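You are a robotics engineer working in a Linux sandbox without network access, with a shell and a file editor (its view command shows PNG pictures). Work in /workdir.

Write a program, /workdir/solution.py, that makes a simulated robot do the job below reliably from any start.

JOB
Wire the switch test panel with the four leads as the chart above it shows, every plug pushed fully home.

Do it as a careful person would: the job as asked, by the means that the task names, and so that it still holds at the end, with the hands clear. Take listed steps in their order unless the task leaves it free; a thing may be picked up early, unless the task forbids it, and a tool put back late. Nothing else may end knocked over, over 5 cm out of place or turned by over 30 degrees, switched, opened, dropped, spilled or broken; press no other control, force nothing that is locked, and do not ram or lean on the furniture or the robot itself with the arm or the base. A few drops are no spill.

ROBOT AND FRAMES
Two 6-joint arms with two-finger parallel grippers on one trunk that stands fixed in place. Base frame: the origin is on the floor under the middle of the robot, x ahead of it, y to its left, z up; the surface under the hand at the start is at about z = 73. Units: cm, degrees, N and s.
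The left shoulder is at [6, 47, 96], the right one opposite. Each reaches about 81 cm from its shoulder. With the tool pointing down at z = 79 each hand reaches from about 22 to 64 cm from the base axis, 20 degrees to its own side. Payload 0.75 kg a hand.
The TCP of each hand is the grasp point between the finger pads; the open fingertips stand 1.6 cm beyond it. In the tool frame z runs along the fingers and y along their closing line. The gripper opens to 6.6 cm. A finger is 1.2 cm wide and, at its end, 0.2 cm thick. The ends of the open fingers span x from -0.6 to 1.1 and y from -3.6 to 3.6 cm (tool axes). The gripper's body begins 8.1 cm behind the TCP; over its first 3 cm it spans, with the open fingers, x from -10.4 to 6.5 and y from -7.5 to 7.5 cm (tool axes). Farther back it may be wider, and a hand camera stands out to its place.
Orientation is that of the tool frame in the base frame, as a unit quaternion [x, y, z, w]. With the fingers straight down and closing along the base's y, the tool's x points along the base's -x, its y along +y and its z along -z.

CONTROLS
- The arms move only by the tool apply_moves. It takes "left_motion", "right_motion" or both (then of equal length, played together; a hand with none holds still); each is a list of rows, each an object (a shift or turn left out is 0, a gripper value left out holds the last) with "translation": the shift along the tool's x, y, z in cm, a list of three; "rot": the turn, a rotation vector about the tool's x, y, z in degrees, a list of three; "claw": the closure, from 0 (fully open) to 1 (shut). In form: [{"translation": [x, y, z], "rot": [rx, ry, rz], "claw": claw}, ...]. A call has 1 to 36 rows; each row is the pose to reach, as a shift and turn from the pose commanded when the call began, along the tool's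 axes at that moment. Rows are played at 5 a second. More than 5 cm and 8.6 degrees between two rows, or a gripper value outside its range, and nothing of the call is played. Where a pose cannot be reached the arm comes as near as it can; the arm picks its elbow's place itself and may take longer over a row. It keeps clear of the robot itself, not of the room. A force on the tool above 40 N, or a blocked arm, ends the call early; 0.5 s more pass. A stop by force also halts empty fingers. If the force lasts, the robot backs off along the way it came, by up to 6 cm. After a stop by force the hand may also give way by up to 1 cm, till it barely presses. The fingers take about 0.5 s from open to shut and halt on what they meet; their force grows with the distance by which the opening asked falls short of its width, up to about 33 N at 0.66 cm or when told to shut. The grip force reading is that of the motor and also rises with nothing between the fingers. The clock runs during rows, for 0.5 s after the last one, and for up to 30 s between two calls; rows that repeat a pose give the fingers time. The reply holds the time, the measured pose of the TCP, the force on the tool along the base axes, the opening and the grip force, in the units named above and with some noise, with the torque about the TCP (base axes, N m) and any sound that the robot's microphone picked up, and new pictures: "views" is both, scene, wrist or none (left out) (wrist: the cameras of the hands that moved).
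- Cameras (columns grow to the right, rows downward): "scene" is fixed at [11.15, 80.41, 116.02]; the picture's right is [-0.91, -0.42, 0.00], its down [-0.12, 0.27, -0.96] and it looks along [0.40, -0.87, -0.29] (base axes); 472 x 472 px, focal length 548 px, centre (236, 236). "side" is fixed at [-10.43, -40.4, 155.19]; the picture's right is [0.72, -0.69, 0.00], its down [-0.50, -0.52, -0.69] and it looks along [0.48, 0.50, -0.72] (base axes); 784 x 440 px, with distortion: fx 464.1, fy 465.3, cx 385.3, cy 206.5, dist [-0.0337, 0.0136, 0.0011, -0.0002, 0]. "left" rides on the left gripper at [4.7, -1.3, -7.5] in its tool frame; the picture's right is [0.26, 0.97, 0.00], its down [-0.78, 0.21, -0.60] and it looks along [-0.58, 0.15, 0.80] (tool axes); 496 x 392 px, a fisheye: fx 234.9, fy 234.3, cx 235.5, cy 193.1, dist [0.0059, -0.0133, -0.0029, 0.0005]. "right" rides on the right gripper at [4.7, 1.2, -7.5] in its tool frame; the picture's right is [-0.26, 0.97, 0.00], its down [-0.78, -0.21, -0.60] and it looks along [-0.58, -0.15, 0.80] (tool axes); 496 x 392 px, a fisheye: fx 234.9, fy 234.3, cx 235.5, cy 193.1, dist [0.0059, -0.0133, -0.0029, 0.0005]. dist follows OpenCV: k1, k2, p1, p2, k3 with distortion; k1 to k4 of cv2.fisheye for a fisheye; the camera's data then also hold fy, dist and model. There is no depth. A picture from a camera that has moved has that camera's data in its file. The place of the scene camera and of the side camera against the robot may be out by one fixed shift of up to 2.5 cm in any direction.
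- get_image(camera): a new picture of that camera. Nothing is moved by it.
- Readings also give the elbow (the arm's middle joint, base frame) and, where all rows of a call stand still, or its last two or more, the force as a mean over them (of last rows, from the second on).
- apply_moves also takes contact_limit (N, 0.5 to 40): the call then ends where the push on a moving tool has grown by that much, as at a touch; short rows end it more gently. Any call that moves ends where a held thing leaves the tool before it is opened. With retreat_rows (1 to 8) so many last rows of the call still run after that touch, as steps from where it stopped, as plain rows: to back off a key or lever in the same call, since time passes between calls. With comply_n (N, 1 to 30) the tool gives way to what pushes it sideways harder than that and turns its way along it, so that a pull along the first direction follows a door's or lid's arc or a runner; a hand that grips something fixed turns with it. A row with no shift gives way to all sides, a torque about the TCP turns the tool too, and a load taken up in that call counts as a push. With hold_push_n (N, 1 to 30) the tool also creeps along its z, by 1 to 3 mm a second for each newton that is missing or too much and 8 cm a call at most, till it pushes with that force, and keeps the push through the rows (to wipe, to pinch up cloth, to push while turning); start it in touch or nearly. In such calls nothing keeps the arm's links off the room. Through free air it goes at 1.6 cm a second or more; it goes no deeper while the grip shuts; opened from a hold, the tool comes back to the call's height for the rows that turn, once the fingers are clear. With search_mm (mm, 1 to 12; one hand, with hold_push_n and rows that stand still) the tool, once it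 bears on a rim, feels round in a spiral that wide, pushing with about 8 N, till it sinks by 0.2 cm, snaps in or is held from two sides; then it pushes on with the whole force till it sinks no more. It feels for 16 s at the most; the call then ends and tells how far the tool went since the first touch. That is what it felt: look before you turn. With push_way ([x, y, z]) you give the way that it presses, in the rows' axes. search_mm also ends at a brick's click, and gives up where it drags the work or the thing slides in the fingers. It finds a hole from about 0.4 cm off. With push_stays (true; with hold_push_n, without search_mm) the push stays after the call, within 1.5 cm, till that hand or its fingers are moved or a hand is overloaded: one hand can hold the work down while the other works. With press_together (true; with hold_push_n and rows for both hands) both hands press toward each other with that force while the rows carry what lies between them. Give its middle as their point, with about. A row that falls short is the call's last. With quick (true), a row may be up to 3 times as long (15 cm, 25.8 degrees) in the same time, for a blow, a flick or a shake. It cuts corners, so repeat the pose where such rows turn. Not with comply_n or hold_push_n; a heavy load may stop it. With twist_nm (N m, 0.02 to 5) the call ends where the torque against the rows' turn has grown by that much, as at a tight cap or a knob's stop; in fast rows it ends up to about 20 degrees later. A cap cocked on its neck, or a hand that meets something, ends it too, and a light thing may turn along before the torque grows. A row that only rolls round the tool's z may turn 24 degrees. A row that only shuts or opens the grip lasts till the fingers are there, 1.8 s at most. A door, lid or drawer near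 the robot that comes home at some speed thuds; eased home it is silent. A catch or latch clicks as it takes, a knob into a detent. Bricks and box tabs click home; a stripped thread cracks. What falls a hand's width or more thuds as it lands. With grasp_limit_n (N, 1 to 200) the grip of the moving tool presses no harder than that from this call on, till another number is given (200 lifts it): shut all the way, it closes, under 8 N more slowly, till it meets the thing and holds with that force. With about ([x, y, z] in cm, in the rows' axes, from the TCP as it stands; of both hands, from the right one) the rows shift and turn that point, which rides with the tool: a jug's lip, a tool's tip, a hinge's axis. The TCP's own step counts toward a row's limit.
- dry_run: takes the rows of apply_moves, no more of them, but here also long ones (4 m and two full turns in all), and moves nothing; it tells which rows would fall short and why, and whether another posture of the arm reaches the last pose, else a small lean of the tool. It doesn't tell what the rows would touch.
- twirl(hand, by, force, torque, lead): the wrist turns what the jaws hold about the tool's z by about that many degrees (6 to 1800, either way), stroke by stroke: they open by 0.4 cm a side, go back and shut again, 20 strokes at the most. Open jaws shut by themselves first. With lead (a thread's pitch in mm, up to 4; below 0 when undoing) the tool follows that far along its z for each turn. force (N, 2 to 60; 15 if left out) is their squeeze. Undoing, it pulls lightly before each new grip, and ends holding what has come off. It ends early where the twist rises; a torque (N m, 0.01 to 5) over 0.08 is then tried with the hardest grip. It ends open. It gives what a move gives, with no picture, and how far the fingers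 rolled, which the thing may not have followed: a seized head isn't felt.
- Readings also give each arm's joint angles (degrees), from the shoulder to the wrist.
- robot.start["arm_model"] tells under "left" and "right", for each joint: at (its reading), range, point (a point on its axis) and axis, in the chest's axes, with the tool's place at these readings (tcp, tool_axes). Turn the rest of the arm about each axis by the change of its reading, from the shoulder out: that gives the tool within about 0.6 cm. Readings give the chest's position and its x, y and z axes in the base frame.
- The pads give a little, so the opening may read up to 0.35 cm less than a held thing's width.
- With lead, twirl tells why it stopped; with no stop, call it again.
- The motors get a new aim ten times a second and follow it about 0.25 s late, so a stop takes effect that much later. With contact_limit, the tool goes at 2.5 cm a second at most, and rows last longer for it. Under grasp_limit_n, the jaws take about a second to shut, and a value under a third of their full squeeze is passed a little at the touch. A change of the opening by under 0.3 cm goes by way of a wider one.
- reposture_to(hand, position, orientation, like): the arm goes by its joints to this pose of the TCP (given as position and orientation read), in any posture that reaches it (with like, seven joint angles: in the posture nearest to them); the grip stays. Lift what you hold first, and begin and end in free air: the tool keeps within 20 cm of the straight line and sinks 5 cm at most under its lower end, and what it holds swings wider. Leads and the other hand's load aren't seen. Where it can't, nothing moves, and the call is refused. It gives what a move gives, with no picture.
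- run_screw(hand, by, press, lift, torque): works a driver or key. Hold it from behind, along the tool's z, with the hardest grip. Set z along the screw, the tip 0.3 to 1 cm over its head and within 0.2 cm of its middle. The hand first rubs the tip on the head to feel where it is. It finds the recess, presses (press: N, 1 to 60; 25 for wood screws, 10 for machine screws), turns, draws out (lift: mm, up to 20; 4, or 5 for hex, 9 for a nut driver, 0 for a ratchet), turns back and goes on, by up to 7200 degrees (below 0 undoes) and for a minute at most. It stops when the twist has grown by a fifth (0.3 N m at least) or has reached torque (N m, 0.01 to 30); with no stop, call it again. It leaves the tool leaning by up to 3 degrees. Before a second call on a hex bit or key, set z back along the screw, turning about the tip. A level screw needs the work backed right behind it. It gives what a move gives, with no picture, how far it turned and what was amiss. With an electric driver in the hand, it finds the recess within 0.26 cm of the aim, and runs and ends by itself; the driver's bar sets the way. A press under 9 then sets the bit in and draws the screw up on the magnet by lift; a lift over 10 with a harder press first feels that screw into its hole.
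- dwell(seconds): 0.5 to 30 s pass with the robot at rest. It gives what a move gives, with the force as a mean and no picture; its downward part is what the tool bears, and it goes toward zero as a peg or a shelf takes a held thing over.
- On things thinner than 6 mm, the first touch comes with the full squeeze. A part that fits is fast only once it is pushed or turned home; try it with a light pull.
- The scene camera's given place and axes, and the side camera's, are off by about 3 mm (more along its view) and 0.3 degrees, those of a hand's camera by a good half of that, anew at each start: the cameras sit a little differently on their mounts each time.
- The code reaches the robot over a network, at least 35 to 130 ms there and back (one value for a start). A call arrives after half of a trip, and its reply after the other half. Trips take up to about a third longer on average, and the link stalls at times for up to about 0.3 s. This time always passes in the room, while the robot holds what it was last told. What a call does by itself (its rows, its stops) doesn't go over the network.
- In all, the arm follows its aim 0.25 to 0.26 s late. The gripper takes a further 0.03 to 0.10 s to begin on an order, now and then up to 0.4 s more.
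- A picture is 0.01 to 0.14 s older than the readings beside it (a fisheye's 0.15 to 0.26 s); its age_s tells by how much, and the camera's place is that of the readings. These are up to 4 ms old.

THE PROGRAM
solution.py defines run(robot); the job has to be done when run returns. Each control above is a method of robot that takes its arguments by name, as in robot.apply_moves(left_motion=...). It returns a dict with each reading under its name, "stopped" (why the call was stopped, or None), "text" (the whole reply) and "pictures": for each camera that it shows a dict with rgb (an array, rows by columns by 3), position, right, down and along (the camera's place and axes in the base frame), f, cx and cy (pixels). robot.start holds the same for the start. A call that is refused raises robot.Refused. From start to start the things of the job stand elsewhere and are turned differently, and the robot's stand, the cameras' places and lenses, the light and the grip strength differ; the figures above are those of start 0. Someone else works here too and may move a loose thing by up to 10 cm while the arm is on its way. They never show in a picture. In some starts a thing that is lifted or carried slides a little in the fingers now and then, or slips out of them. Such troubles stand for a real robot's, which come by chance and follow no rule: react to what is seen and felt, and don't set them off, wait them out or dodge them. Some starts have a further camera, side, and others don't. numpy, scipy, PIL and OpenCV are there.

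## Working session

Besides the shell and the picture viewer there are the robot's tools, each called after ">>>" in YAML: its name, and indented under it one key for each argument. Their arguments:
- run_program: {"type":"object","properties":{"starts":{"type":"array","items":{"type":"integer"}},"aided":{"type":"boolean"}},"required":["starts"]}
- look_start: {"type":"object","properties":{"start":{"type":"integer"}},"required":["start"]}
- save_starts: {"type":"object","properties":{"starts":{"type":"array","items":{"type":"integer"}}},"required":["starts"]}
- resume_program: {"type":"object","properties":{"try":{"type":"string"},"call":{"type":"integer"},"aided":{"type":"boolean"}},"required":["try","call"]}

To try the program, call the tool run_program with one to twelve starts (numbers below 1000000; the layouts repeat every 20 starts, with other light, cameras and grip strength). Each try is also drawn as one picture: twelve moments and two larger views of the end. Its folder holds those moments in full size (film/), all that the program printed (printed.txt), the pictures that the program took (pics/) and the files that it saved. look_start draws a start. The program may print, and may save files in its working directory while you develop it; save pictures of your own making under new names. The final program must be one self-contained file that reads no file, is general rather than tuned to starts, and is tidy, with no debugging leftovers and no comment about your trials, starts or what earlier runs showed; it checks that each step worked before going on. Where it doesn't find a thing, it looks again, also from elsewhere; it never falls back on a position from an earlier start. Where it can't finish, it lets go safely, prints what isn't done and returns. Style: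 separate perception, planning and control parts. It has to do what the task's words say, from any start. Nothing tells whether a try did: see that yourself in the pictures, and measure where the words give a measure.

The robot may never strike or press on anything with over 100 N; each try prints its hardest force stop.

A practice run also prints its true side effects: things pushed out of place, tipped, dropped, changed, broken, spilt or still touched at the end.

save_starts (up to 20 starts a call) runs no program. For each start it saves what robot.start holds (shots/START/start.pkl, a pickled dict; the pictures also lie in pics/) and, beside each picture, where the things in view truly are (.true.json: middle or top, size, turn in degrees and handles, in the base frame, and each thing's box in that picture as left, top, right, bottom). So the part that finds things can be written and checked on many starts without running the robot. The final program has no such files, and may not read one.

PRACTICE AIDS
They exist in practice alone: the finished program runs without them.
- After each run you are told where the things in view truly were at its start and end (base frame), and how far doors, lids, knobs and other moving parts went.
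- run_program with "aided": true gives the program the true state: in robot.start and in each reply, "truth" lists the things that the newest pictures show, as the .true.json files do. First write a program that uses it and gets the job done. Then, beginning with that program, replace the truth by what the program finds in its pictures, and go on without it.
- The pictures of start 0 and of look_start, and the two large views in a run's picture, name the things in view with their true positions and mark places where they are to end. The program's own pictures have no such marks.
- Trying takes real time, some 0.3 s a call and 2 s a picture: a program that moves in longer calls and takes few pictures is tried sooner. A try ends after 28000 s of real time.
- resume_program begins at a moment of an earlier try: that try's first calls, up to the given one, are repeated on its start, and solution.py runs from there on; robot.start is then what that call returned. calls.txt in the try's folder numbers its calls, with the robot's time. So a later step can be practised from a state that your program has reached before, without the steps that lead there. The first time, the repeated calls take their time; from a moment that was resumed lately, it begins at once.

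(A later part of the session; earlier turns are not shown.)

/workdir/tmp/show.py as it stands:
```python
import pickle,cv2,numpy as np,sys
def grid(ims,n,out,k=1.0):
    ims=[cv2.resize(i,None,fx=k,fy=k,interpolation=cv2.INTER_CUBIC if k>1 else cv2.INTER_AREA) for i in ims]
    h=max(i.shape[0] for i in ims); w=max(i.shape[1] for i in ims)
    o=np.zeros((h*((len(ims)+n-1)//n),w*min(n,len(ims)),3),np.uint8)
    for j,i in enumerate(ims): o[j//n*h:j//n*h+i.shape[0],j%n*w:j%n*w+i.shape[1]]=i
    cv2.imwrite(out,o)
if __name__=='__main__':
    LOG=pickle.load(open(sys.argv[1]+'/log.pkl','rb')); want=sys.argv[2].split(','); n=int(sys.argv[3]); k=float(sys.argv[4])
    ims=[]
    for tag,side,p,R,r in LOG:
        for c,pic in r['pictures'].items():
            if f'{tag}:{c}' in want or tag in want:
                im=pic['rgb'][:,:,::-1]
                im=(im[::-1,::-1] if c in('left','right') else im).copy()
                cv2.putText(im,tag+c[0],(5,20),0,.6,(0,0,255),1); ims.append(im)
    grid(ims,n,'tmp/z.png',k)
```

```bash
cd /workdir && cat tmp/hook.py; cat tmp/br.sh; cat tmp/sh.py; sed -n 1,400p runs/016_start50/notes.txt | head -5
```

```text
# ---------------- development logging ----------------
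import pickle,time,traceback,os
np.set_printoptions(precision=2,suppress=True,linewidth=200)
LOG=[]; NOTES=open('notes.txt','w'); TAG=['start']; JOB=[]; T0=time.time()
def note(*a): print('[%d]'%(len(LOG)),*a,file=NOTES,flush=True)
def rv(R): return Rotation.from_matrix(R).as_rotvec(degrees=True)
class Spy:
    def __init__(s,robot): s._r=robot; s.start=robot.start; s.Refused=robot.Refused
    def apply_moves(s,**kw):
        r=s._r.apply_moves(**kw); side='left' if 'left_motion' in kw else 'right'
        LOG.append(dict(tag=TAG[0],side=side,truth=r.get('truth'),F=r[side+'_wrist_force'],w=r[side+'_width'],n=len(LOG)+1))
        extra=[l for l in r['text'].split('\n') if not l.startswith(('left_','right_','chest','clock','left joints','right joints','stops so far'))]
        if extra: note('   !',extra)
        return r
    def __getattr__(s,name): return getattr(s._r,name)
def wrapm(owner,name,before=None,after=None):
    f=owner[name] if isinstance(owner,dict) else getattr(owner,name)
    def g(*a,**k):
        if before: before(*a,**k)
        r=f(*a,**k)
        if after: after(r,*a,**k)
        return r
    if isinstance(owner,dict): owner[name]=g
    else: setattr(owner,name,g)
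def tr(h,colour):
    T=Pose([round(h.calibration.state[0]/5)*5,round((h.calibration.state[1]-2)/5)*5+2,73])
    return [(T.into(t['centre']).round(2).tolist(),round(wrap(t['yaw']+90)),t['tilt']) for t in h.reply.get('truth') or [] if t['name']==colour+' plug']
CUR=[None]
def looked(v,h):
    P=lambda p:None if p is None else (p.p.copy(),p.R.copy())
    LOG[-1].update(pic=h.reply['pictures'][h.side],pose=P(v.pose),mount=P(h.mount),mat=h.mat,hold=P(h.load and h.load.hold),taken=P(h.load and h.load.taken),fix=(h.fix.dots,h.fix.lines,h.fix.score),colour=CUR[0],filled=set(h.scene.filled),partner=h.partner.balls(),q=h.q.copy(),state=h.calibration.state.copy())
    if not h.fix.good() and TAG[0]!='take': note('   poor fix',TAG[0],h.fix.dots,h.fix.lines,round(h.fix.score))
    if h.load is not None:
        B=h.held(); t=min(tr(h,CUR[0]),key=lambda t:np.linalg.norm(t[0]-B.p),default=None)
        note('   inhand',h.load.taken.step_to(h.load.hold)[[0,2,4]],'tip',B.out([1.4,0,0]),*(['true-mid',t[0]-B.out([-1.4,0,0]),t[1:]] if t else []))
wrapm(Hand,'look',after=looked)
def settag(t): return lambda *a,**k: TAG.__setitem__(0,t)
G=globals()
SNAP=[]
def scene_note(r,j,*a,**k):
    s=j.scene
    note('SCENE t=%d sim=%d'%(time.time()-T0,max(h.reply['clock'] for h in j.hands.values())),len(s.views),'views',sorted(s.filled),s.proud or '',' '.join(c+':'+' '.join('(%.1f,%.1f,%.1f,%.0f|%.2f)'%(*p.middle,p.yaw,p.score) for p in ps) for c,ps in s.loose.items() if ps))
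    LOG[-1].update(scene=dict(wiring=s.wiring,filled=set(s.filled),loose={c:[(p.pose.p,p.pose.R,p.covariance,p.score) for p in ps] for c,ps in s.loose.items()},nviews=len(s.views),models={k:(lambda m:(m.base.p,m.base.R,m.offsets,m.tip.p,m.tip.R))(h.model()) for k,h in j.hands.items()}))
    if j.hands['left'].reply['clock']>SIMLIMIT: raise RuntimeError('time limit')
wrapm(Job,'survey',settag('survey'),scene_note)
def planned(m,p):
    if m is None: return note('MOVE none')
    CUR[0]=m.colour; z=m.grip.tool.R[:,2]
    note('MOVE t=%d'%(time.time()-T0),m.colour,m.plug.middle[:2],round(m.plug.yaw),m.grip.side,'tilt',round(np.degrees(np.arctan2(z[0],-z[2]))),'rev' if m.grip.tool.R[1,1]<0 else '','open',m.grip.opening,'FOULED'*int(m.grip.fouled),'CABLE'*m.grip.by_cable,'cost %.1f'%m.cost,'->',m.socket if m.spot is None else (m.spot.out(PLUG_MIDDLE)[:2],round(yaw_of(m.spot.R[:,0]))))
wrapm(Planner,'next_move',after=planned)
wrapm(G,'take',settag('take'),lambda r,h,m: note('  took',h.opening,m.grip.tool.inverse().step_to(h.load.taken)[[0,2,4]]))
wrapm(G,'follow_plug',after=lambda r,v,c,p: note('   plug',r.middle,round(r.yaw,1),round(r.score,2),round(fit_score(v,v.maps[c],r.pose),2)))
wrapm(G,'lay_down',settag('lay'))
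wrapm(G,'plug_in',settag('in'))
wrapm(G,'push_again',lambda *a: (note('AGAIN',a[1:4]),CUR.__setitem__(0,a[1]),settag('again')()))
wrapm(G,'press_home',lambda *a: (note('  PRESS',a[1:]),TRACE.clear()))
TRACE=[]
def sent(r,h,*a,**k):
    if 'out of reach' in h.reply['text']: note('   short',r,h.lag())
    LOG[-1].update(tool=(h.tool.p,h.tool.R),cmd=(h.command.p,h.command.R))
    if getattr(h,'load',None) is not None and TAG[0] in('in','again'): TRACE.append(h.held().out(PIN_TIP))
wrapm(Arm,'send',after=sent)
def trace(name,home):
    note('   '+name,' '.join('%.2f/%.2f/%.2f'%(t[0],*(t-home.p)[1:]) for t in TRACE).replace('0.','.')); TRACE.clear()
wrapm(G,'line_up',lambda *a: TRACE.__delitem__(slice(0,-1)),lambda r,h,home: trace('lined',home))
wrapm(G,'push',after=lambda r,h,home,c: (trace('pushed',home),note('  PUSH',r,'roll',rv(home.R)[0].round(),'q',h.q.round())))
wrapm(G,'put_back',lambda *a: (note('SETBACK',sys.exc_info()[1],'' if sys.exc_info()[0] is Setback else traceback.format_exc()),settag('recover')()))
wrapm(G,'withdraw',lambda *a: note('  withdraw',sys.exc_info()[1]))
import sys
SIMLIMIT=1800
_run=run
def run(robot):
    try: _run(Spy(robot))
    except Exception: note(traceback.format_exc()); print(traceback.format_exc()[-400:])
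    finally: note('END t=%d'%(time.time()-T0)); pickle.dump(LOG,open('log.pkl','wb'))
#!/bin/bash
# brief of runs
for r in "$@"; do echo "== $r"; grep -E "SCENE|MOVE|SETBACK|PUSH|PRESS|AGAIN|END|stopped|short|Trace|withdraw" /workdir/runs/$r/notes.txt | sed -E 's/SCENE t=[0-9]+ sim=[0-9]+ ([0-9]+) views \[[0-9, ]*\] (\{[^}]*\})?.*/V\1 \2/; s/MOVE t=[0-9]+ //; s/ q \[.*//; s/array//; s/  +/ /g; s/open 3.2//; s/np.float64//g' | awk '/\] V4 ?$/{next} /PUSH True/{printf " ok(%s)",$5; next} /PUSH False/{printf " no%s",$1; next} /\] V[0-9]/{printf " |%s %s %s %s",$2,$3,$4,$5; next} {printf "\n%s",substr($0,1,200)} END{print ""}'; done
import pickle,sys
from lib import *
from show import grid
def logof(run): return pickle.load(open(f'/workdir/runs/{run}/log.pkl','rb'))
def view(e):
    v=View(e['pic']); mask_own_hand(v,Pose(*e['mount']),e['w']); v.pose=Pose(*e['pose']); mask_balls(v,e['partner']+[0,0,0,.8]); v.maps=colour_maps(v,e['mat']); return v
if __name__=='__main__':
    L=logof(sys.argv[1]); ims=[]
    for n in map(int,sys.argv[2].split(',')):
        e=[e for e in L if e['n']<=n and 'pic' in e][-1]; im=e['pic']['rgb'][::-1,::-1,::-1].copy(); cv2.putText(im,'%d %s'%(e['n'],e['tag']),(5,20),0,.6,(0,0,255),1); ims.append(im)
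    grid(ims,int(sys.argv[3]),'/workdir/tmp/z.png',float(sys.argv[4]))
[17] SCENE t=80 sim=48 13 views []  red:(-14.8,0.2,0.8,-2|0.97) (-15.0,-6.6,0.7,-2|0.95) yellow:(-11.2,22.6,0.7,-18|0.95) (-9.0,29.0,0.7,-18|0.93) blue:(-9.8,-23.5,0.8,-12|0.95) (-8.4,-16.9,0.8,-12|0.95) black:(-7.0,2.1,0.6,36|0.89) (-10.8,7.8,0.6,37|0.87)
[17] MOVE t=83 yellow [-11.21  22.6 ] -18 left tilt 40  open 3.2   cost 2.0 -> (array([-16.,  12.]), -20)
[18]    plug [-11.19  22.55   0.74] -18.2 0.93 0.98
[19]    plug [-11.13  22.54   0.73] -18.1 0.83 0.9
[20]    plug [-11.09  22.54   0.68] -18.3 0.77 0.93
```

```bash
cd /workdir && awk -F'[][]' '$2>=405 && $2<=640' runs/016_start50/notes.txt | cut -c1-330
```

```text
[411] SCENE t=1420 sim=922 4 views [0, 1, 2, 3, 4, 5, 7]  black:(-19.2,-7.9,0.6,88|0.84)
[411] MOVE t=1420 black [-19.23  -7.93] 88 right tilt 40  open 3.2   cost 2.1 -> 6
[413]    plug [-19.22  -7.75   0.7 ] 87.0 0.79 0.79
[414]    plug [-19.12  -7.72   0.75] 86.9 0.74 0.72
[415]    plug [-19.06  -7.7    0.78] 86.4 0.68 0.65
[418]    inhand [0.12 0.17 3.65] tip [-19.44  -6.54   6.29] true-mid [-0.13 -0.37 -0.19] (87, 90)
[418]   took 1.18 [-0.09  0.05 -0.38]
[419]    inhand [ 0.03  0.21 -0.46] tip [ -3.26 -15.92   6.86] true-mid [-0.05  0.03 -0.07] (0, 95)
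[420]    inhand [0.15 0.2  2.66] tip [ -1.54 -15.54   3.94] true-mid [-0.17 -0.08 -0.03] (0, 91)
[424]    inhand [0.13 0.2  2.66] tip [ -0.56 -15.58   4.84] true-mid [-0.14 -0.12  0.01] (1, 94)
[425]    inhand [-0.07  0.21  2.64] tip [ -0.68 -15.65   4.89] true-mid [ 0.08 -0.05 -0.04] (1, 94)
[426]    inhand [-0.18  0.21  2.62] tip [ -0.63 -15.6    5.01] true-mid [ 0.23 -0.1  -0.05] (1, 94)
[426]    lined -1.63/-.02/-.91 -1.17/.17/-.29 -1.01/.16/.02 -.60/-.07/-.22 -.53/-.11/-.13 -.46/-.15/-.08 -.52/-.09/-.04
[438]    pushed -.55/-.09/-.03 -.39/-.05/.05 -.21/.03/-.04 -.10/.13/-.07 -.05/.07/-.10 -.02/.04/-.11 .00/.04/-.16 .06/.03/-.17 .12/.04/-.16 .14/.05/-.16 .16/.05/-.15 .15/.04/-.18
[438]   PUSH False roll 0.0 q [ 58.  50.  74. -55.  46.  89.]
[439]    inhand [-0.2   0.22  2.62] tip [  0.16 -15.49   4.83] true-mid [ 0.14 -0.08 -0.09] (1, 93)
[440]    inhand [0.11 0.2  2.34] tip [ -1.13 -15.39   4.1 ] true-mid [-0.17 -0.1  -0.  ] (1, 94)
[442]    inhand [-0.04  0.21  2.32] tip [ -0.63 -15.51   4.97] true-mid [0.13 0.02 0.01] (1, 94)
[442]    lined -1.43/.08/-.91 -.77/.02/-.25 -.41/.05/.05
[453]    pushed -.47/-.21/-.16 -.38/-.09/-.21 -.34/-.18/-.22 -.08/-.09/.16 -.08/.11/.06 -.08/.12/.05 -.06/.15/.05 -.06/.15/.05 -.06/.16/.04 -.04/.20/-.03 -.12/.20/-.10
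[453]   PUSH False roll 0.0 q [ 59.  50.  74. -55.  46.  90.]
[454]    inhand [-0.16  0.21  2.32] tip [ -0.17 -15.26   4.98] true-mid [ 0.17 -0.05 -0.02] (0, 93)
[455]    inhand [0.11 0.19 2.06] tip [ -1.3  -15.56   3.91] true-mid [-0.2  -0.02 -0.01] (1, 94)
[458]    inhand [-0.1   0.2   2.03] tip [ -0.86 -15.51   4.71] true-mid [ 0.26 -0.07  0.05] (0, 93)
[459]    inhand [-0.13  0.2   2.02] tip [ -0.59 -15.69   4.83] true-mid [ 0.19 -0.02  0.04] (0, 93)
[460]    inhand [-0.14  0.2   2.02] tip [ -0.29 -15.49   4.92] true-mid [ 0.09 -0.12 -0.04] (0, 93)
[461]    inhand [-0.14  0.2   2.02] tip [ -0.23 -15.46   4.9 ] true-mid [ 0.03 -0.05 -0.11] (0, 93)
[461]    lined -1.63/-.07/-.90 -1.04/.02/-.36 -.70/-.10/-.18 -.46/-.08/.11 -.55/-.09/-.02 -.42/-.07/.05 -.28/.02/.06
[470]    pushed -.18/-.04/-.07 -.04/-.13/-.08 -.05/.05/-.11 -.04/.07/-.12 -.04/.08/-.12 -.02/.09/-.11 -.01/.10/-.11 -.01/.11/-.12 -.07/.08/-.17
[470]   PUSH False roll 0.0 q [ 59.  51.  74. -55.  46.  89.]
[471]    inhand [-0.14  0.2   2.02] tip [ -0.11 -15.51   4.55] true-mid [0.11 0.01 0.01] (0, 93)
[472]    inhand [-0.22  0.21  1.99] tip [ -1.56 -15.42   4.44] true-mid [ 0.16  0.02 -0.05] (0, 93)
[475]    inhand [-0.15  0.2   2.  ] tip [ -0.47 -15.34   5.34] true-mid [ 0.17  0.04 -0.06] (0, 93)
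[476]    inhand [-0.13  0.2   2.  ] tip [ -0.36 -15.36   5.08] true-mid [ 0.06 -0.13 -0.1 ] (1, 93)
[477]    inhand [-0.13  0.2   2.  ] tip [ -0.4  -15.62   5.08] true-mid [ 0.1  -0.07  0.  ] (1, 93)
[478]    inhand [-0.13  0.21  2.  ] tip [ -0.43 -15.69   5.14] true-mid [ 0.13 -0.1   0.03] (0, 93)
[479]    inhand [-0.12  0.21  1.99] tip [ -0.36 -15.8    5.3 ] true-mid [ 0.06 -0.01 -0.02] (0, 93)
[480]    inhand [-0.13  0.21  1.99] tip [ -0.29 -15.59   5.26] true-mid [ 0.09 -0.02  0.02] (0, 93)
[480]    lined -1.48/.04/-.81 -1.22/-.05/.10 -.76/-.00/.23 -.46/.20/.13 -.48/-.02/-.23 -.40/-.07/-.11 -.42/-.18/-.05 -.33/-.22/.10 -.31/-.05/.03
[489]    pushed -.15/-.07/-.08 -.07/.03/-.10 -.06/.03/-.10 -.06/.03/-.10 -.05/.04/-.09 -.04/.04/-.09 -.03/.05/-.09 -.03/.04/-.09 -.13/-.01/-.19
[489]   PUSH False roll 0.0 q [ 58.  50.  73. -54.  47.  89.]
[490]    inhand [-0.14  0.21  1.98] tip [ -0.14 -15.42   5.06] true-mid [ 0.14  0.   -0.01] (0, 93)
[491]    inhand [-0.2   0.21  1.96] tip [ -1.37 -15.27   4.23] true-mid [ 0.17 -0.03 -0.03] (0, 94)
[494]    inhand [-0.15  0.21  1.97] tip [ -0.57 -15.23   5.05] true-mid [ 0.17 -0.08 -0.07] (0, 93)
[494]    lined -1.37/.00/-.79 -1.09/-.06/-.09 -.78/-.19/.08 -.49/.10/.04
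[503]    pushed -.47/.08/-.04 -.19/.02/.05 -.20/.07/-.09 -.19/.09/-.10 -.18/.09/-.12 -.17/.10/-.15 -.17/.12/-.15 -.17/.12/-.15 -.24/.05/-.23
[503]   PUSH False roll 0.0 q [ 59.  51.  73. -55.  46.  89.]
[504]    inhand [-0.15  0.21  1.96] tip [ -0.14 -15.2    4.79] true-mid [ 0.14 -0.09 -0.02] (1, 93)
[505]    inhand [0.12 0.2  2.44] tip [ -1.34 -15.73   4.1 ] true-mid [-0.16  0.   -0.04] (0, 93)
[508]    inhand [0.12 0.2  2.45] tip [ -0.55 -15.68   5.13] true-mid [-0.15 -0.04 -0.06] (0, 93)
[509]    inhand [0.1  0.2  2.45] tip [ -0.35 -15.53   5.04] true-mid [-0.05  0.02 -0.06] (1, 94)
[510]    inhand [-0.09  0.21  2.43] tip [ -0.46 -15.61   4.92] true-mid [-0.04 -0.19 -0.22] (1, 94)
[511]    inhand [-0.17  0.22  2.42] tip [ -0.69 -15.86   4.71] true-mid [ 0.09 -0.04 -0.02] (1, 94)
[512]    inhand [-0.19  0.22  2.41] tip [ -0.54 -15.84   4.85] true-mid [ 0.24  0.03 -0.06] (0, 94)
[513]    inhand [-0.19  0.22  2.41] tip [ -0.43 -15.76   4.82] true-mid [ 0.13 -0.05 -0.04] (0, 94)
[514]    inhand [-0.19  0.22  2.41] tip [ -0.38 -15.75   4.89] true-mid [ 0.18 -0.06  0.09] (0, 94)
[514]    lined -1.64/-.01/-.83 -1.17/-.15/-.18 -.75/-.26/.11 -.46/.05/.00 -.32/.27/.16 -.43/-.12/-.29 -.55/-.04/-.14 -.42/-.05/-.14 -.49/-.05/-.10 -.36/.02/-.07
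[523]    pushed -.21/-.11/.01 -.19/.01/-.01 -.18/.03/-.01 -.17/.05/-.02 -.14/.05/-.01 -.14/.06/-.01 -.13/.07/-.02 -.13/.08/-.02 -.22/-.02/-.13
[523]   PUSH False roll 0.0 q [ 59.  50.  74. -55.  46.  90.]
[524]    inhand [-0.19  0.22  2.4 ] tip [ -0.16 -15.69   4.98] true-mid [ 0.16 -0.02 -0.01] (0, 93)
[525]    inhand [0.12 0.2  2.54] tip [ -1.   -15.49   3.66] true-mid [-0.2   0.01 -0.07] (1, 94)
[527]    inhand [-0.04  0.2   2.51] tip [ -0.82 -15.5    4.57] true-mid [ 0.12 -0.08 -0.1 ] (1, 94)
[528]    inhand [-0.13  0.21  2.5 ] tip [ -0.7  -15.56   4.5 ] true-mid [ 0.2  -0.12 -0.03] (0, 94)
[529]    inhand [-0.18  0.21  2.49] tip [ -0.4  -15.48   4.55] true-mid [ 0.2  -0.01  0.02] (0, 94)
[529]    lined -1.37/-.06/-.88 -.74/-.07/-.13 -.54/-.05/-.03 -.52/-.04/.02 -.47/.10/.00
[538]    pushed -.36/.08/.03 -.18/-.08/-.01 -.13/.05/.03 -.13/.07/.01 -.12/.08/.01 -.11/.08/.00 -.13/.09/-.03 -.11/.11/-.03 -.21/.02/-.10
[538]   PUSH False roll 0.0 q [ 59.  51.  74. -56.  46.  91.]
[539]    inhand [-0.2   0.21  2.48] tip [ -0.19 -15.45   4.5 ] true-mid [ 0.19 -0.06 -0.04] (0, 93)
[540]    inhand [-0.21  0.21  2.47] tip [ -1.46 -15.5    4.53] true-mid [ 0.16 -0.01 -0.03] (0, 94)
[543]    inhand [-0.18  0.21  2.47] tip [ -0.61 -15.36   5.25] true-mid [ 0.21 -0.02 -0.07] (0, 94)
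[544]    inhand [-0.18  0.21  2.46] tip [ -0.37 -15.59   5.18] true-mid [ 0.27 -0.11  0.19] (0, 94)
[545]    inhand [-0.17  0.21  2.45] tip [ -0.26 -15.63   5.62] true-mid [ 0.16 -0.08  0.05] (0, 94)
[546]    inhand [ 0.02  0.27 -1.22] tip [  0.06 -15.53   6.09] true-mid [-0.16  0.03 -0.21] (0, 94)
[547]    inhand [-0.01  0.27 -1.23] tip [ -0.5  -15.36   5.32] true-mid [-0.1  -0.13 -0.21] (0, 90)
[548]    inhand [-0.03  0.27 -1.24] tip [ -0.66 -15.82   4.88] true-mid [ 0.06 -0.18  0.27] (0, 90)
[549]    inhand [-0.01  0.27 -1.25] tip [ -0.56 -15.8    5.41] true-mid [0.06 0.   0.15] (0, 90)
[550]    inhand [ 0.01  0.27 -1.25] tip [ -0.3  -15.41   5.9 ] true-mid [-0.1   0.01 -0.12] (0, 90)
[551]    inhand [ 0.    0.27 -1.26] tip [ -0.3  -15.39   5.5 ] true-mid [-0.1  -0.12 -0.21] (0, 90)
[551]    lined -1.48/-.01/-.96 -1.12/.14/.04 -.87/.12/-.13 -.56/.10/-.21 -.38/-.12/-.06 -.31/-.05/.03 -.26/-.03/.15 -.44/.02/-.08 -.50/-.33/-.08 -.56/-.13/-.20 -.45/.05/.17 -.27/.05/.03
[561]    pushed -.33/.09/-.05 .01/.03/.02 .02/-.01/.00 .13/-.07/.00 .14/-.03/-.03 .15/-.01/-.04 .16/.01/-.07 .18/.02/-.08 .19/.02/-.08 .14/-.06/-.12
[561]   PUSH False roll 0.0 q [ 57.  50.  72. -48.  47.  84.]
[562]    inhand [-0.01  0.27 -1.27] tip [  0.02 -15.6    5.13] true-mid [-0.02 -0.02  0.03] (0, 89)
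[562] SETBACK the black plug didn't go in 
[564]    poor fix lay 0 9 5
[564]    inhand [0.07 0.24 2.28] tip [-19.33  -4.83   5.92] true-mid [-0.03 -0.07  0.17] (88, 93)
[573] SCENE t=1810 sim=1125 4 views [0, 1, 2, 3, 4, 5, 7]  black:(-18.8,-7.8,0.5,90|0.90)
[573] MOVE t=1811 black [-18.81  -7.76] 90 right tilt 40  open 3.2   cost 4.1 -> 6
[574]    plug [-18.81  -7.58   0.67] 89.1 0.81 0.8
[575]    plug [-18.7   -7.57   0.68] 88.9 0.72 0.72
[576]    plug [-18.68  -7.53   0.71] 88.0 0.71 0.68
[578]    inhand [0.11 0.12 3.12] tip [-18.75  -6.5    6.12] true-mid [-0.2  -0.41 -0.08] (89, 90)
[578]   took 1.2 [-0.02 -0.26  0.03]
[579]    inhand [0.04 0.13 0.81] tip [ -3.18 -15.88   6.96] true-mid [-0.12 -0.03  0.04] (0, 93)
[580]    inhand [0.13 0.12 3.29] tip [ -1.6  -15.64   4.04] true-mid [-0.2   0.02  0.01] (0, 90)
[583]    inhand [-0.06  0.13  3.27] tip [ -0.57 -15.37   5.41] true-mid [ 0.07 -0.04 -0.41] (0, 93)
[584]    inhand [-0.1   0.13  3.25] tip [ -0.47 -15.59   4.35] true-mid [ 0.17 -0.02 -0.07] (0, 93)
[585]    inhand [-0.14  0.14  3.24] tip [ -0.29 -15.75   4.35] true-mid [0.29 0.03 0.61] (0, 93)
[586]    inhand [-0.13  0.14  3.24] tip [ -0.11 -15.66   5.29] true-mid [ 0.11 -0.05  0.09] (0, 93)
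[587]    inhand [-0.11  0.14  3.23] tip [ -0.07 -15.53   5.64] true-mid [0.07 0.01 0.07] (0, 93)
[588]    inhand [-0.11  0.14  3.22] tip [ -0.45 -15.7    4.87] true-mid [-0.15 -0.03 -0.36] (0, 93)
[589]    inhand [-0.13  0.14  3.2 ] tip [ -0.83 -15.58   4.55] true-mid [ 0.13 -0.04  0.04] (0, 93)
[590]    inhand [-0.12  0.14  3.19] tip [ -0.46 -15.64   4.99] true-mid [0.06 0.01 0.  ] (0, 93)
[590]    lined -1.67/-.14/-.85 -1.18/-.05/-.38 -.73/.11/.38 -.32/.09/-.05 -.41/-.08/-.27 -.16/-.14/.01 -.32/-.26/-.20 -.09/.04/.64 -.65/-.28/-.54 -.57/-.05/-.11 -.52/-.10/-.01
[603]    ! ['heard: snap']
[605]    pushed -.13/-.07/.08 .18/-.03/-.18 .29/-.01/-.18 .36/.01/-.17 .40/.01/-.14 .47/-.01/-.14 .60/-.03/-.08 .71/-.00/.01 .83/-.01/-.02 .91/.02/.01 1.09/-.01/-.00 1.14/.01/.02 1.33/-.01/.02 1.37/.00/.01 1.36/-.02/-.01
[605]   PUSH True roll 0.0 q [ 58.  51.  72. 123. -45. -90.]
[613] SCENE t=1936 sim=1196 4 views [0, 1, 2, 3, 4, 5, 6, 7]  
[613] MOVE none
[613] END t=1936
```

```bash
cd /workdir && awk -F'[][]' '$2>=330 && $2<=540' runs/016_start48/notes.txt | cut -c1-300
```

```text
[330]    inhand [ 0.07 -0.21  3.07] tip [-16.22  22.88   5.05] true-mid [-0.44 -0.36  0.17] (19, 90)
[339] SCENE t=1167 sim=747 4 views [2, 3, 4, 5]  red:(-25.0,-2.6,0.6,-62|0.85) (-19.5,21.7,0.7,23|0.81) black:(-20.3,-9.7,0.4,19|0.93) (-16.2,-16.0,0.6,11|0.83)
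[339] MOVE t=1168 red [-24.95  -2.62] -62 left tilt 40  open 3.2 FOULED  cost 6.6 -> 1
[340]    plug [-24.92  -2.73   0.75] -61.1 0.89 0.99
[341]    plug [-24.87  -2.77   0.72] -60.8 0.83 0.99
[342]    plug [-24.82  -2.83   0.71] -60.3 0.78 0.93
[344]    inhand [ 0.14 -0.03  1.96] tip [-24.21  -3.8    6.15] true-mid [-0.16  0.24 -0.04] (-62, 90)
[344]   took 1.18 [-0.03 -0.09 -0.01]
[345]    inhand [0.12 0.02 1.25] tip [-3.2  15.47  6.91] true-mid [-0.3  -0.07  0.03] (0, 92)
[346]    inhand [ 0.11  0.11 -0.7 ] tip [-1.5  15.18  5.07] true-mid [-0.3  -0.08  0.01] (0, 91)
[349]    inhand [ 0.1   0.13 -1.  ] tip [-0.57 15.54  5.02] true-mid [-0.13 -0.04 -0.06] (0, 90)
[349]    lined -1.49/-.32/-.06 -1.18/-.08/.08 -.80/.03/-.02 -.45/.08/-.01
[362]    pushed -.42/.01/.08 -.31/-.07/.02 -.16/.06/.03 .05/.04/-.05 .20/-.12/-.03 .22/-.13/-.03 .23/-.13/-.05 .23/-.14/-.06 .25/-.11/-.08 .26/-.11/-.10 .27/-.09/-.11 .32/-.09/-.10 .30/-.07/-.07
[362]   PUSH False roll 0.0 q [ 50.  49.  75. -51.  40.  88.]
[363]    inhand [ 0.06  0.23 -2.3 ] tip [ 0.37 15.49  5.09] true-mid [-0.18 -0.07 -0.08] (0, 91)
[364]    inhand [ 0.1  0.1 -0.8] tip [-1.33 15.41  4.72] true-mid [-0.27 -0.02  0.01] (0, 89)
[366]    inhand [ 0.11  0.19 -1.85] tip [-0.65 15.38  5.46] true-mid [-0.15  0.08 -0.43] (-1, 90)
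[367]    inhand [ 0.09  0.15 -1.17] tip [-0.33 15.63  4.63] true-mid [-0.07 -0.17  0.06] (-1, 90)
[368]    inhand [ 0.09  0.19 -2.11] tip [-0.21 15.4   4.83] true-mid [-0.19 -0.05  0.2 ] (-1, 90)
[369]    inhand [ 0.02  0.25 -1.98] tip [-0.15 15.28  5.5 ] true-mid [-0.26 -0.01 -0.07] (-1, 90)
[370]    inhand [ 0.08  0.22 -2.11] tip [-0.22 15.37  5.36] true-mid [-0.28 -0.09 -0.21] (-1, 90)
[371]    inhand [ 0.1   0.19 -1.64] tip [-0.27 15.4   5.03] true-mid [-0.33 -0.03 -0.12] (-1, 90)
[371]    lined -1.40/-.05/-.11 -.97/-.07/.10 -.57/-.02/-.03 -.22/-.15/.20 -.31/-.02/-.14 -.21/-.13/.24 -.26/-.14/.27 -.30/-.07/.10
[382]    pushed -.20/.05/-.10 -.06/.15/-.06 .06/.06/.04 .21/-.06/-.03 .33/.01/-.03 .40/-.06/.00 .42/-.08/-.00 .43/-.08/-.00 .46/-.10/.00 .48/-.10/.00 .46/-.09/.00
[382]   PUSH False roll 0.0 q [ 50.  49.  74. -48.  40.  84.]
[383]    inhand [ 0.05  0.24 -2.43] tip [ 0.37 15.46  5.02] true-mid [-0.27 -0.04 -0.09] (0, 90)
[384]    inhand [ 0.09  0.13 -1.26] tip [-1.21 15.45  4.71] true-mid [-0.29 -0.05  0.04] (0, 89)
[386]    inhand [ 0.08  0.17 -1.84] tip [-0.7  15.48  4.85] true-mid [-0.2  -0.1   0.05] (0, 89)
[387]    inhand [ 0.08  0.19 -2.02] tip [-0.45 15.42  4.83] true-mid [-0.15 -0.03 -0.02] (0, 90)
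[387]    lined -1.25/-.02/.08 -.89/.05/.08 -.58/-.05/.06 -.47/-.07/-.00
[399]    pushed -.36/-.04/-.03 -.15/.11/.01 -.03/.09/.01 .12/-.03/-.01 .22/-.06/-.09 .22/-.06/-.08 .23/-.07/-.09 .23/-.06/-.09 .23/-.06/-.10 .25/-.07/-.09 .25/-.08/-.10 .21/-.11/-.10
[399]   PUSH False roll 0.0 q [ 50.  50.  73. -46.  41.  82.]
[400]    inhand [ 0.06  0.24 -2.75] tip [ 0.25 15.37  4.74] true-mid [-0.25 -0.08 -0.02] (0, 89)
[401]    inhand [ 0.07  0.18 -2.09] tip [-1.32 15.41  5.28] true-mid [-0.28 -0.01  0.01] (0, 89)
[404]    inhand [ 0.09  0.19 -2.02] tip [-0.57 15.45  5.16] true-mid [-0.13 -0.04  0.02] (0, 89)
[404]    lined -1.35/-.05/.11 -1.01/-.02/.17 -.65/-.05/-.05 -.43/-.03/-.01
[417]    pushed -.46/.06/-.05 -.25/.05/.08 -.13/.02/-.03 -.01/-.01/-.02 .15/.00/.08 .20/-.07/-.04 .23/-.04/-.06 .25/.01/-.08 .26/.00/-.09 .28/.00/-.09 .29/-.00/-.10 .30/-.01/-.11 .28/-.00/-.12
[417]   PUSH False roll 0.0 q [ 49.  49.  73. -45.  41.  81.]
[418]    inhand [ 0.07  0.23 -2.53] tip [ 0.39 15.55  5.17] true-mid [-0.29 -0.04 -0.08] (0, 89)
[419]    inhand [ 0.08  0.11 -1.15] tip [-1.36 15.68  4.91] true-mid [-0.24 -0.08  0.03] (0, 89)
[422]    inhand [ 0.08  0.14 -1.15] tip [-0.63 15.74  5.11] true-mid [-0.07  0.04 -0.05] (0, 89)
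[422]    lined -1.39/-.01/.04 -1.18/.07/-.01 -.84/-.03/.17 -.43/.05/.04
[434]    pushed -.52/.09/-.03 -.27/.05/-.08 -.04/-.05/-.05 .16/-.13/-.04 .17/-.13/-.04 .18/-.14/-.06 .19/-.13/-.07 .21/-.14/-.02 .25/-.17/-.01 .33/-.22/.04 .34/-.20/.04 .31/-.22/.04
[434]   PUSH False roll 0.0 q [ 49.  49.  74. -47.  40.  83.]
[435]    inhand [ 0.04  0.24 -2.32] tip [ 0.46 15.54  5.11] true-mid [-0.26 -0.08 -0.08] (-1, 90)
[436]    inhand [ 0.08  0.18 -1.94] tip [-1.31 15.25  4.99] true-mid [-0.29 -0.05 -0.01] (0, 89)
[439]    inhand [ 0.08  0.2  -1.84] tip [-0.6  15.24  5.02] true-mid [-0.2  -0.03 -0.05] (0, 89)
[439]    lined -1.36/-.01/.04 -1.09/.16/.08 -.75/.02/.05 -.49/-.06/-.00
[451]    pushed -.37/-.11/-.07 -.21/.06/-.08 -.08/.02/.01 -.00/.03/-.02 .21/.07/.02 .24/.06/.01 .25/.04/-.02 .27/.04/-.01 .27/.05/-.02 .28/.03/-.02 .30/.04/-.03 .28/.07/-.03
[451]   PUSH False roll 0.0 q [ 50.  50.  72. -45.  42.  82.]
[452]    inhand [ 0.02  0.24 -2.19] tip [ 0.29 15.39  5.  ] true-mid [-0.2  -0.03 -0.03] (1, 89)
[453]    inhand [ 0.06  0.11 -0.68] tip [-1.35 15.41  4.38] true-mid [-0.25 -0.01  0.05] (0, 90)
[456]    inhand [ 0.07  0.2  -1.79] tip [-0.59 15.45  4.71] true-mid [-0.21  0.02 -0.1 ] (0, 90)
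[457]    inhand [ 0.06  0.17 -1.34] tip [-0.42 15.58  4.48] true-mid [-0.28 -0.   -0.1 ] (0, 90)
[457]    lined -1.46/-.08/.00 -1.01/-.06/.07 -.58/-.02/.07 -.49/.04/-.02 -.43/.08/-.03
[469]    pushed -.34/.01/-.04 -.21/-.09/-.05 -.04/.15/-.04 .09/-.07/.06 .18/-.17/.03 .21/-.13/.00 .22/-.13/-.01 .23/-.14/-.02 .27/-.13/-.03 .29/-.15/-.13 .30/-.16/-.14 .26/-.16/-.14
[469]   PUSH False roll 0.0 q [ 50.  50.  74. -48.  40.  85.]
[470]    inhand [ 0.04  0.24 -2.35] tip [ 0.24 15.4   4.44] true-mid [-0.24 -0.02 -0.02] (0, 90)
[471]    inhand [ 0.08  0.18 -1.71] tip [-1.33 15.46  5.37] true-mid [-0.27 -0.06 -0.  ] (0, 89)
[474]    inhand [ 0.08  0.2  -1.86] tip [-0.55 15.44  5.49] true-mid [-0.15 -0.04 -0.03] (0, 89)
[474]    lined -1.40/-.05/.04 -1.10/.08/.03 -.76/.03/-.01 -.40/-.02/.02
[486]    pushed -.43/-.07/.03 -.22/.09/-.01 -.09/.09/-.01 .05/-.02/.04 .11/-.04/-.04 .15/-.10/-.08 .16/-.11/-.09 .16/-.11/-.09 .16/-.08/-.09 .17/-.08/-.10 .17/-.08/-.11 .14/-.08/-.12
[486]   PUSH False roll 0.0 q [ 50.  49.  73. -45.  42.  81.]
[487]    inhand [ 0.05  0.23 -2.2 ] tip [ 0.25 15.49  5.38] true-mid [-0.25 -0.07 -0.01] (1, 89)
[487] SETBACK the red plug didn't go in 
[489]    inhand [ 0.1   0.07 -0.13] tip [-23.81  -5.02   5.39] true-mid [-0.18  0.25  0.07] (-62, 91)
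[498] SCENE t=1532 sim=933 4 views [2, 3, 4, 5]  red:(-18.6,24.4,0.5,47|0.84) (-25.1,-2.3,0.6,-62|0.80) black:(-20.2,-9.7,0.4,19|0.93) (-16.2,-16.1,0.5,12|0.84)
[498] MOVE t=1534 red [-18.62  24.41] 47 left tilt 40  open 3.2   cost 6.7 -> 0
[499]    plug [-18.61  24.56   0.49] 46.4 0.7 0.84
[500]    plug [-18.58  24.63   0.54] 46.7 0.69 0.81
[501]    plug [-18.57  24.72   0.57] 46.7 0.67 0.69
[503]    inhand [ 0.04 -0.06  2.92] tip [-17.8   25.36   6.27] true-mid [-0.15 -0.36  0.09] (46, 90)
[503]   took 1.17 [ 0.01 -0.02 -0.18]
[504]    inhand [ 0.05  0.01 -0.01] tip [-3.31 25.05  6.85] true-mid [-0.39 -0.12  0.06] (1, 92)
[505]    inhand [ 0.01  0.04 -0.76] tip [-1.7  25.01  4.77] true-mid [-0.3  -0.1   0.06] (0, 90)
[509]    inhand [ 0.05  0.09 -1.56] tip [-0.53 24.96  5.02] true-mid [-0.27 -0.06  0.02] (0, 89)
[509]    lined -1.62/-.00/-.25 -1.35/-.10/-.06 -1.03/-.16/-.04 -.77/.05/-.12 -.44/-.01/-.00
[521]    ! ['heard: snap']
[523]    pushed -.39/-.01/-.02 -.26/.05/-.02 -.06/-.04/.06 .10/-.00/.02 .29/.05/-.05 .47/.01/.01 .68/-.00/.00 .87/-.03/.00 1.06/-.00/-.03 1.16/-.01/-.01 1.23/-.02/-.04 1.53/-.02/-.05 1.59/-.03/-.06 1.58/-.01/-.08
[523]   PUSH True roll 0.0 q [ 41.  40.  93. -59.  29.  91.]
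[531] SCENE t=1614 sim=991 4 views [0, 2, 3, 4, 5]  red:(-21.6,4.7,0.5,-104|0.87) black:(-20.2,-9.7,0.4,19|0.93) (-16.2,-16.0,0.5,12|0.84)
[531] MOVE t=1615 red [-21.55   4.69] -104 left tilt 40  open 2.5   cost 2.9 -> 1
[532]    plug [-21.6    4.54   0.71] -103.7 0.92 1.0
[533]    plug [-21.6    4.44   0.68] -103.7 0.76 1.0
[534]    plug [-21.56   4.31   0.65] -103.2 0.72 0.98
[536]    inhand [ 0.11 -0.01  2.19] tip [-21.69   3.33   6.13] true-mid [-0.    0.26 -0.03] (-105, 90)
[536]   took 1.18 [-0.02 -0.07 -0.07]
[537]    inhand [0.12 0.03 1.77] tip [-3.14 15.44  7.13] true-mid [-0.16 -0.03 -0.01] (-1, 92)
[538]    inhand [0.16 0.08 0.27] tip [-1.41 15.47  5.11] true-mid [-0.19 -0.06 -0.05] (-1, 92)
```

```bash
cd /workdir/tmp && python sh.py 016_start48 342,344,349,363,383,418 3 1.2
```

```text
(no output)
```

View /workdir/tmp/z.png

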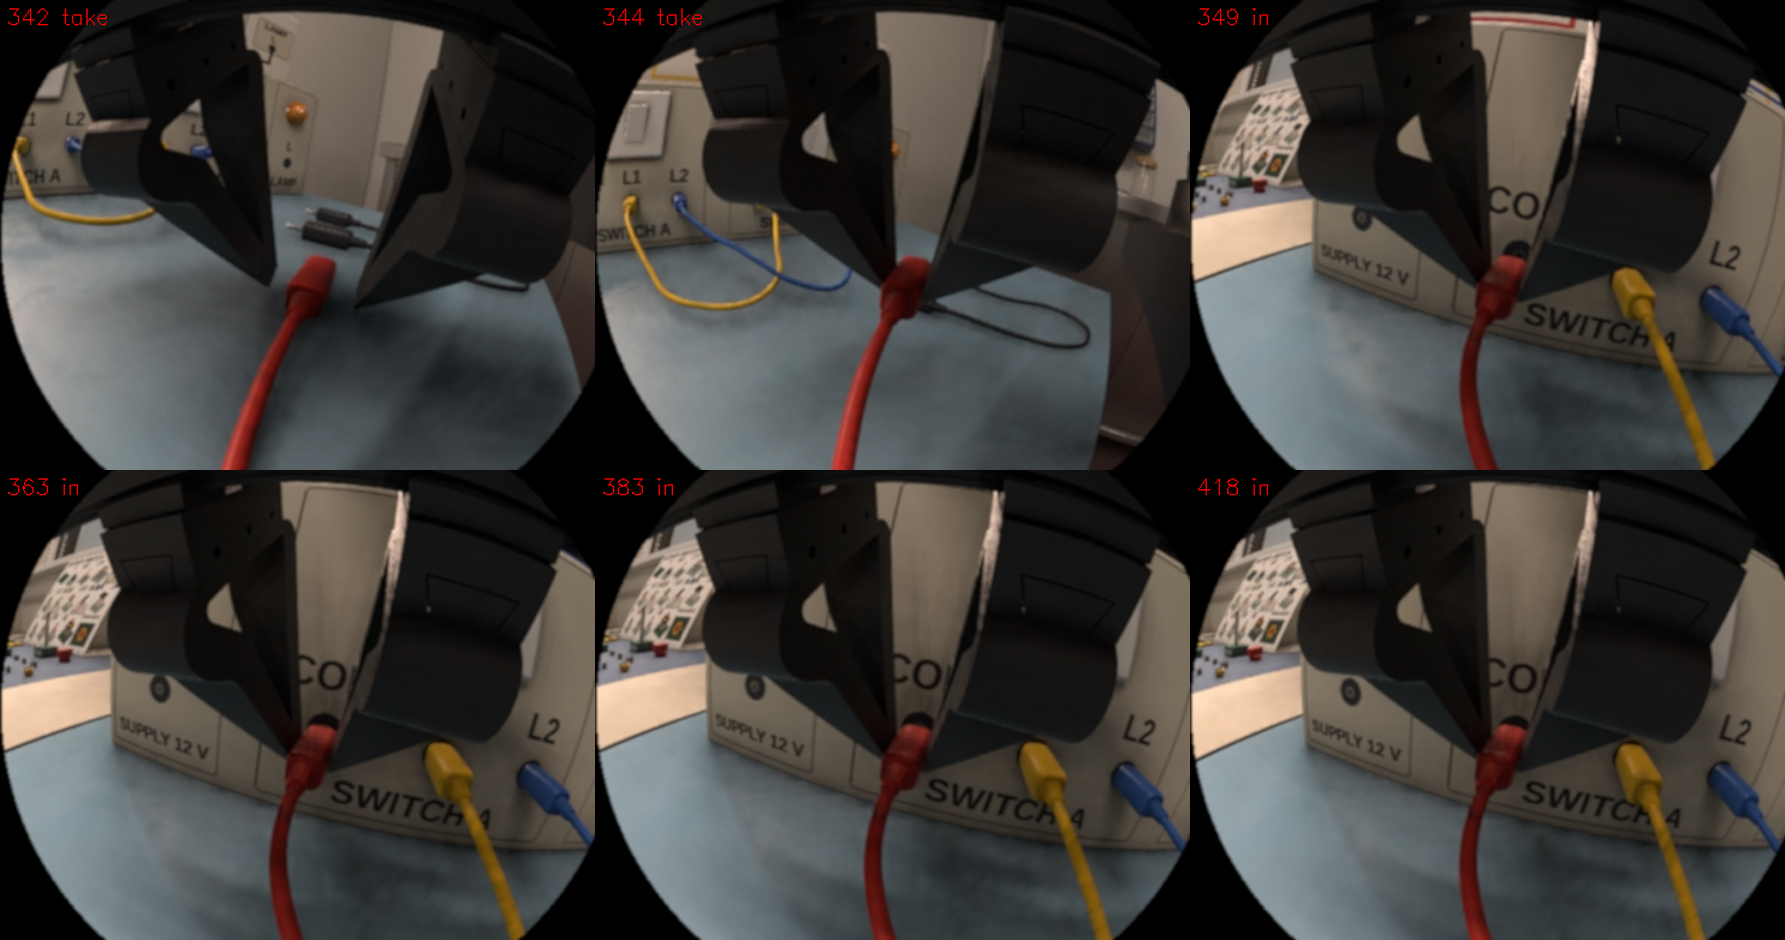

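```bash
cd /workdir && cat > tmp/fp.py <<'EOF'
import re,sys,glob,numpy as np
for d in sorted(sum((glob.glob('/workdir/runs/%s*'%a) for a in sys.argv[1:]),[])):
    L=open(d+'/notes.txt').read().split('\n')
    for i,l in enumerate(L):
        if 'PUSH False' in l and 'pushed' in L[i-1]:
            tr=[list(map(float,t.split('/'))) for t in L[i-1].split('pushed')[1].split()]
            m=re.search(r'tip \[(.*?)\] true-mid \[(.*?)\] \((.*?), (.*?)\)',L[i+1])
            if not m: print(d[-11:],l[:8],'?',' '.join('%.2f'%t[0] for t in tr)); continue
            tip=np.array(m[1].split(),float)+np.array(m[2].split(),float)
            sy=np.array([25,15.5,10,4.5,-4.5,-10,-15.5,-25]); y=tip[1]-sy[np.argmin(abs(sy-tip[1]))]
            print(d[-11:],l[:6],'true %.2f %+.2f %+.2f t%s'%(tip[0],y,tip[2]-5,m[4]),'|',' '.join('%.2f'%t[0] for t in tr).replace('0.','.'))
EOF
python tmp/fp.py 012 013 014 016
```

```text
Traceback (most recent call last):
  File "/workdir/tmp/fp.py", line 3, in <module>
    L=open(d+'/notes.txt').read().split('\n')
      ~~~~^^^^^^^^^^^^^^^^
FileNotFoundError: [Errno 2] No such file or directory: '/workdir/runs/012_start21/notes.txt'
```

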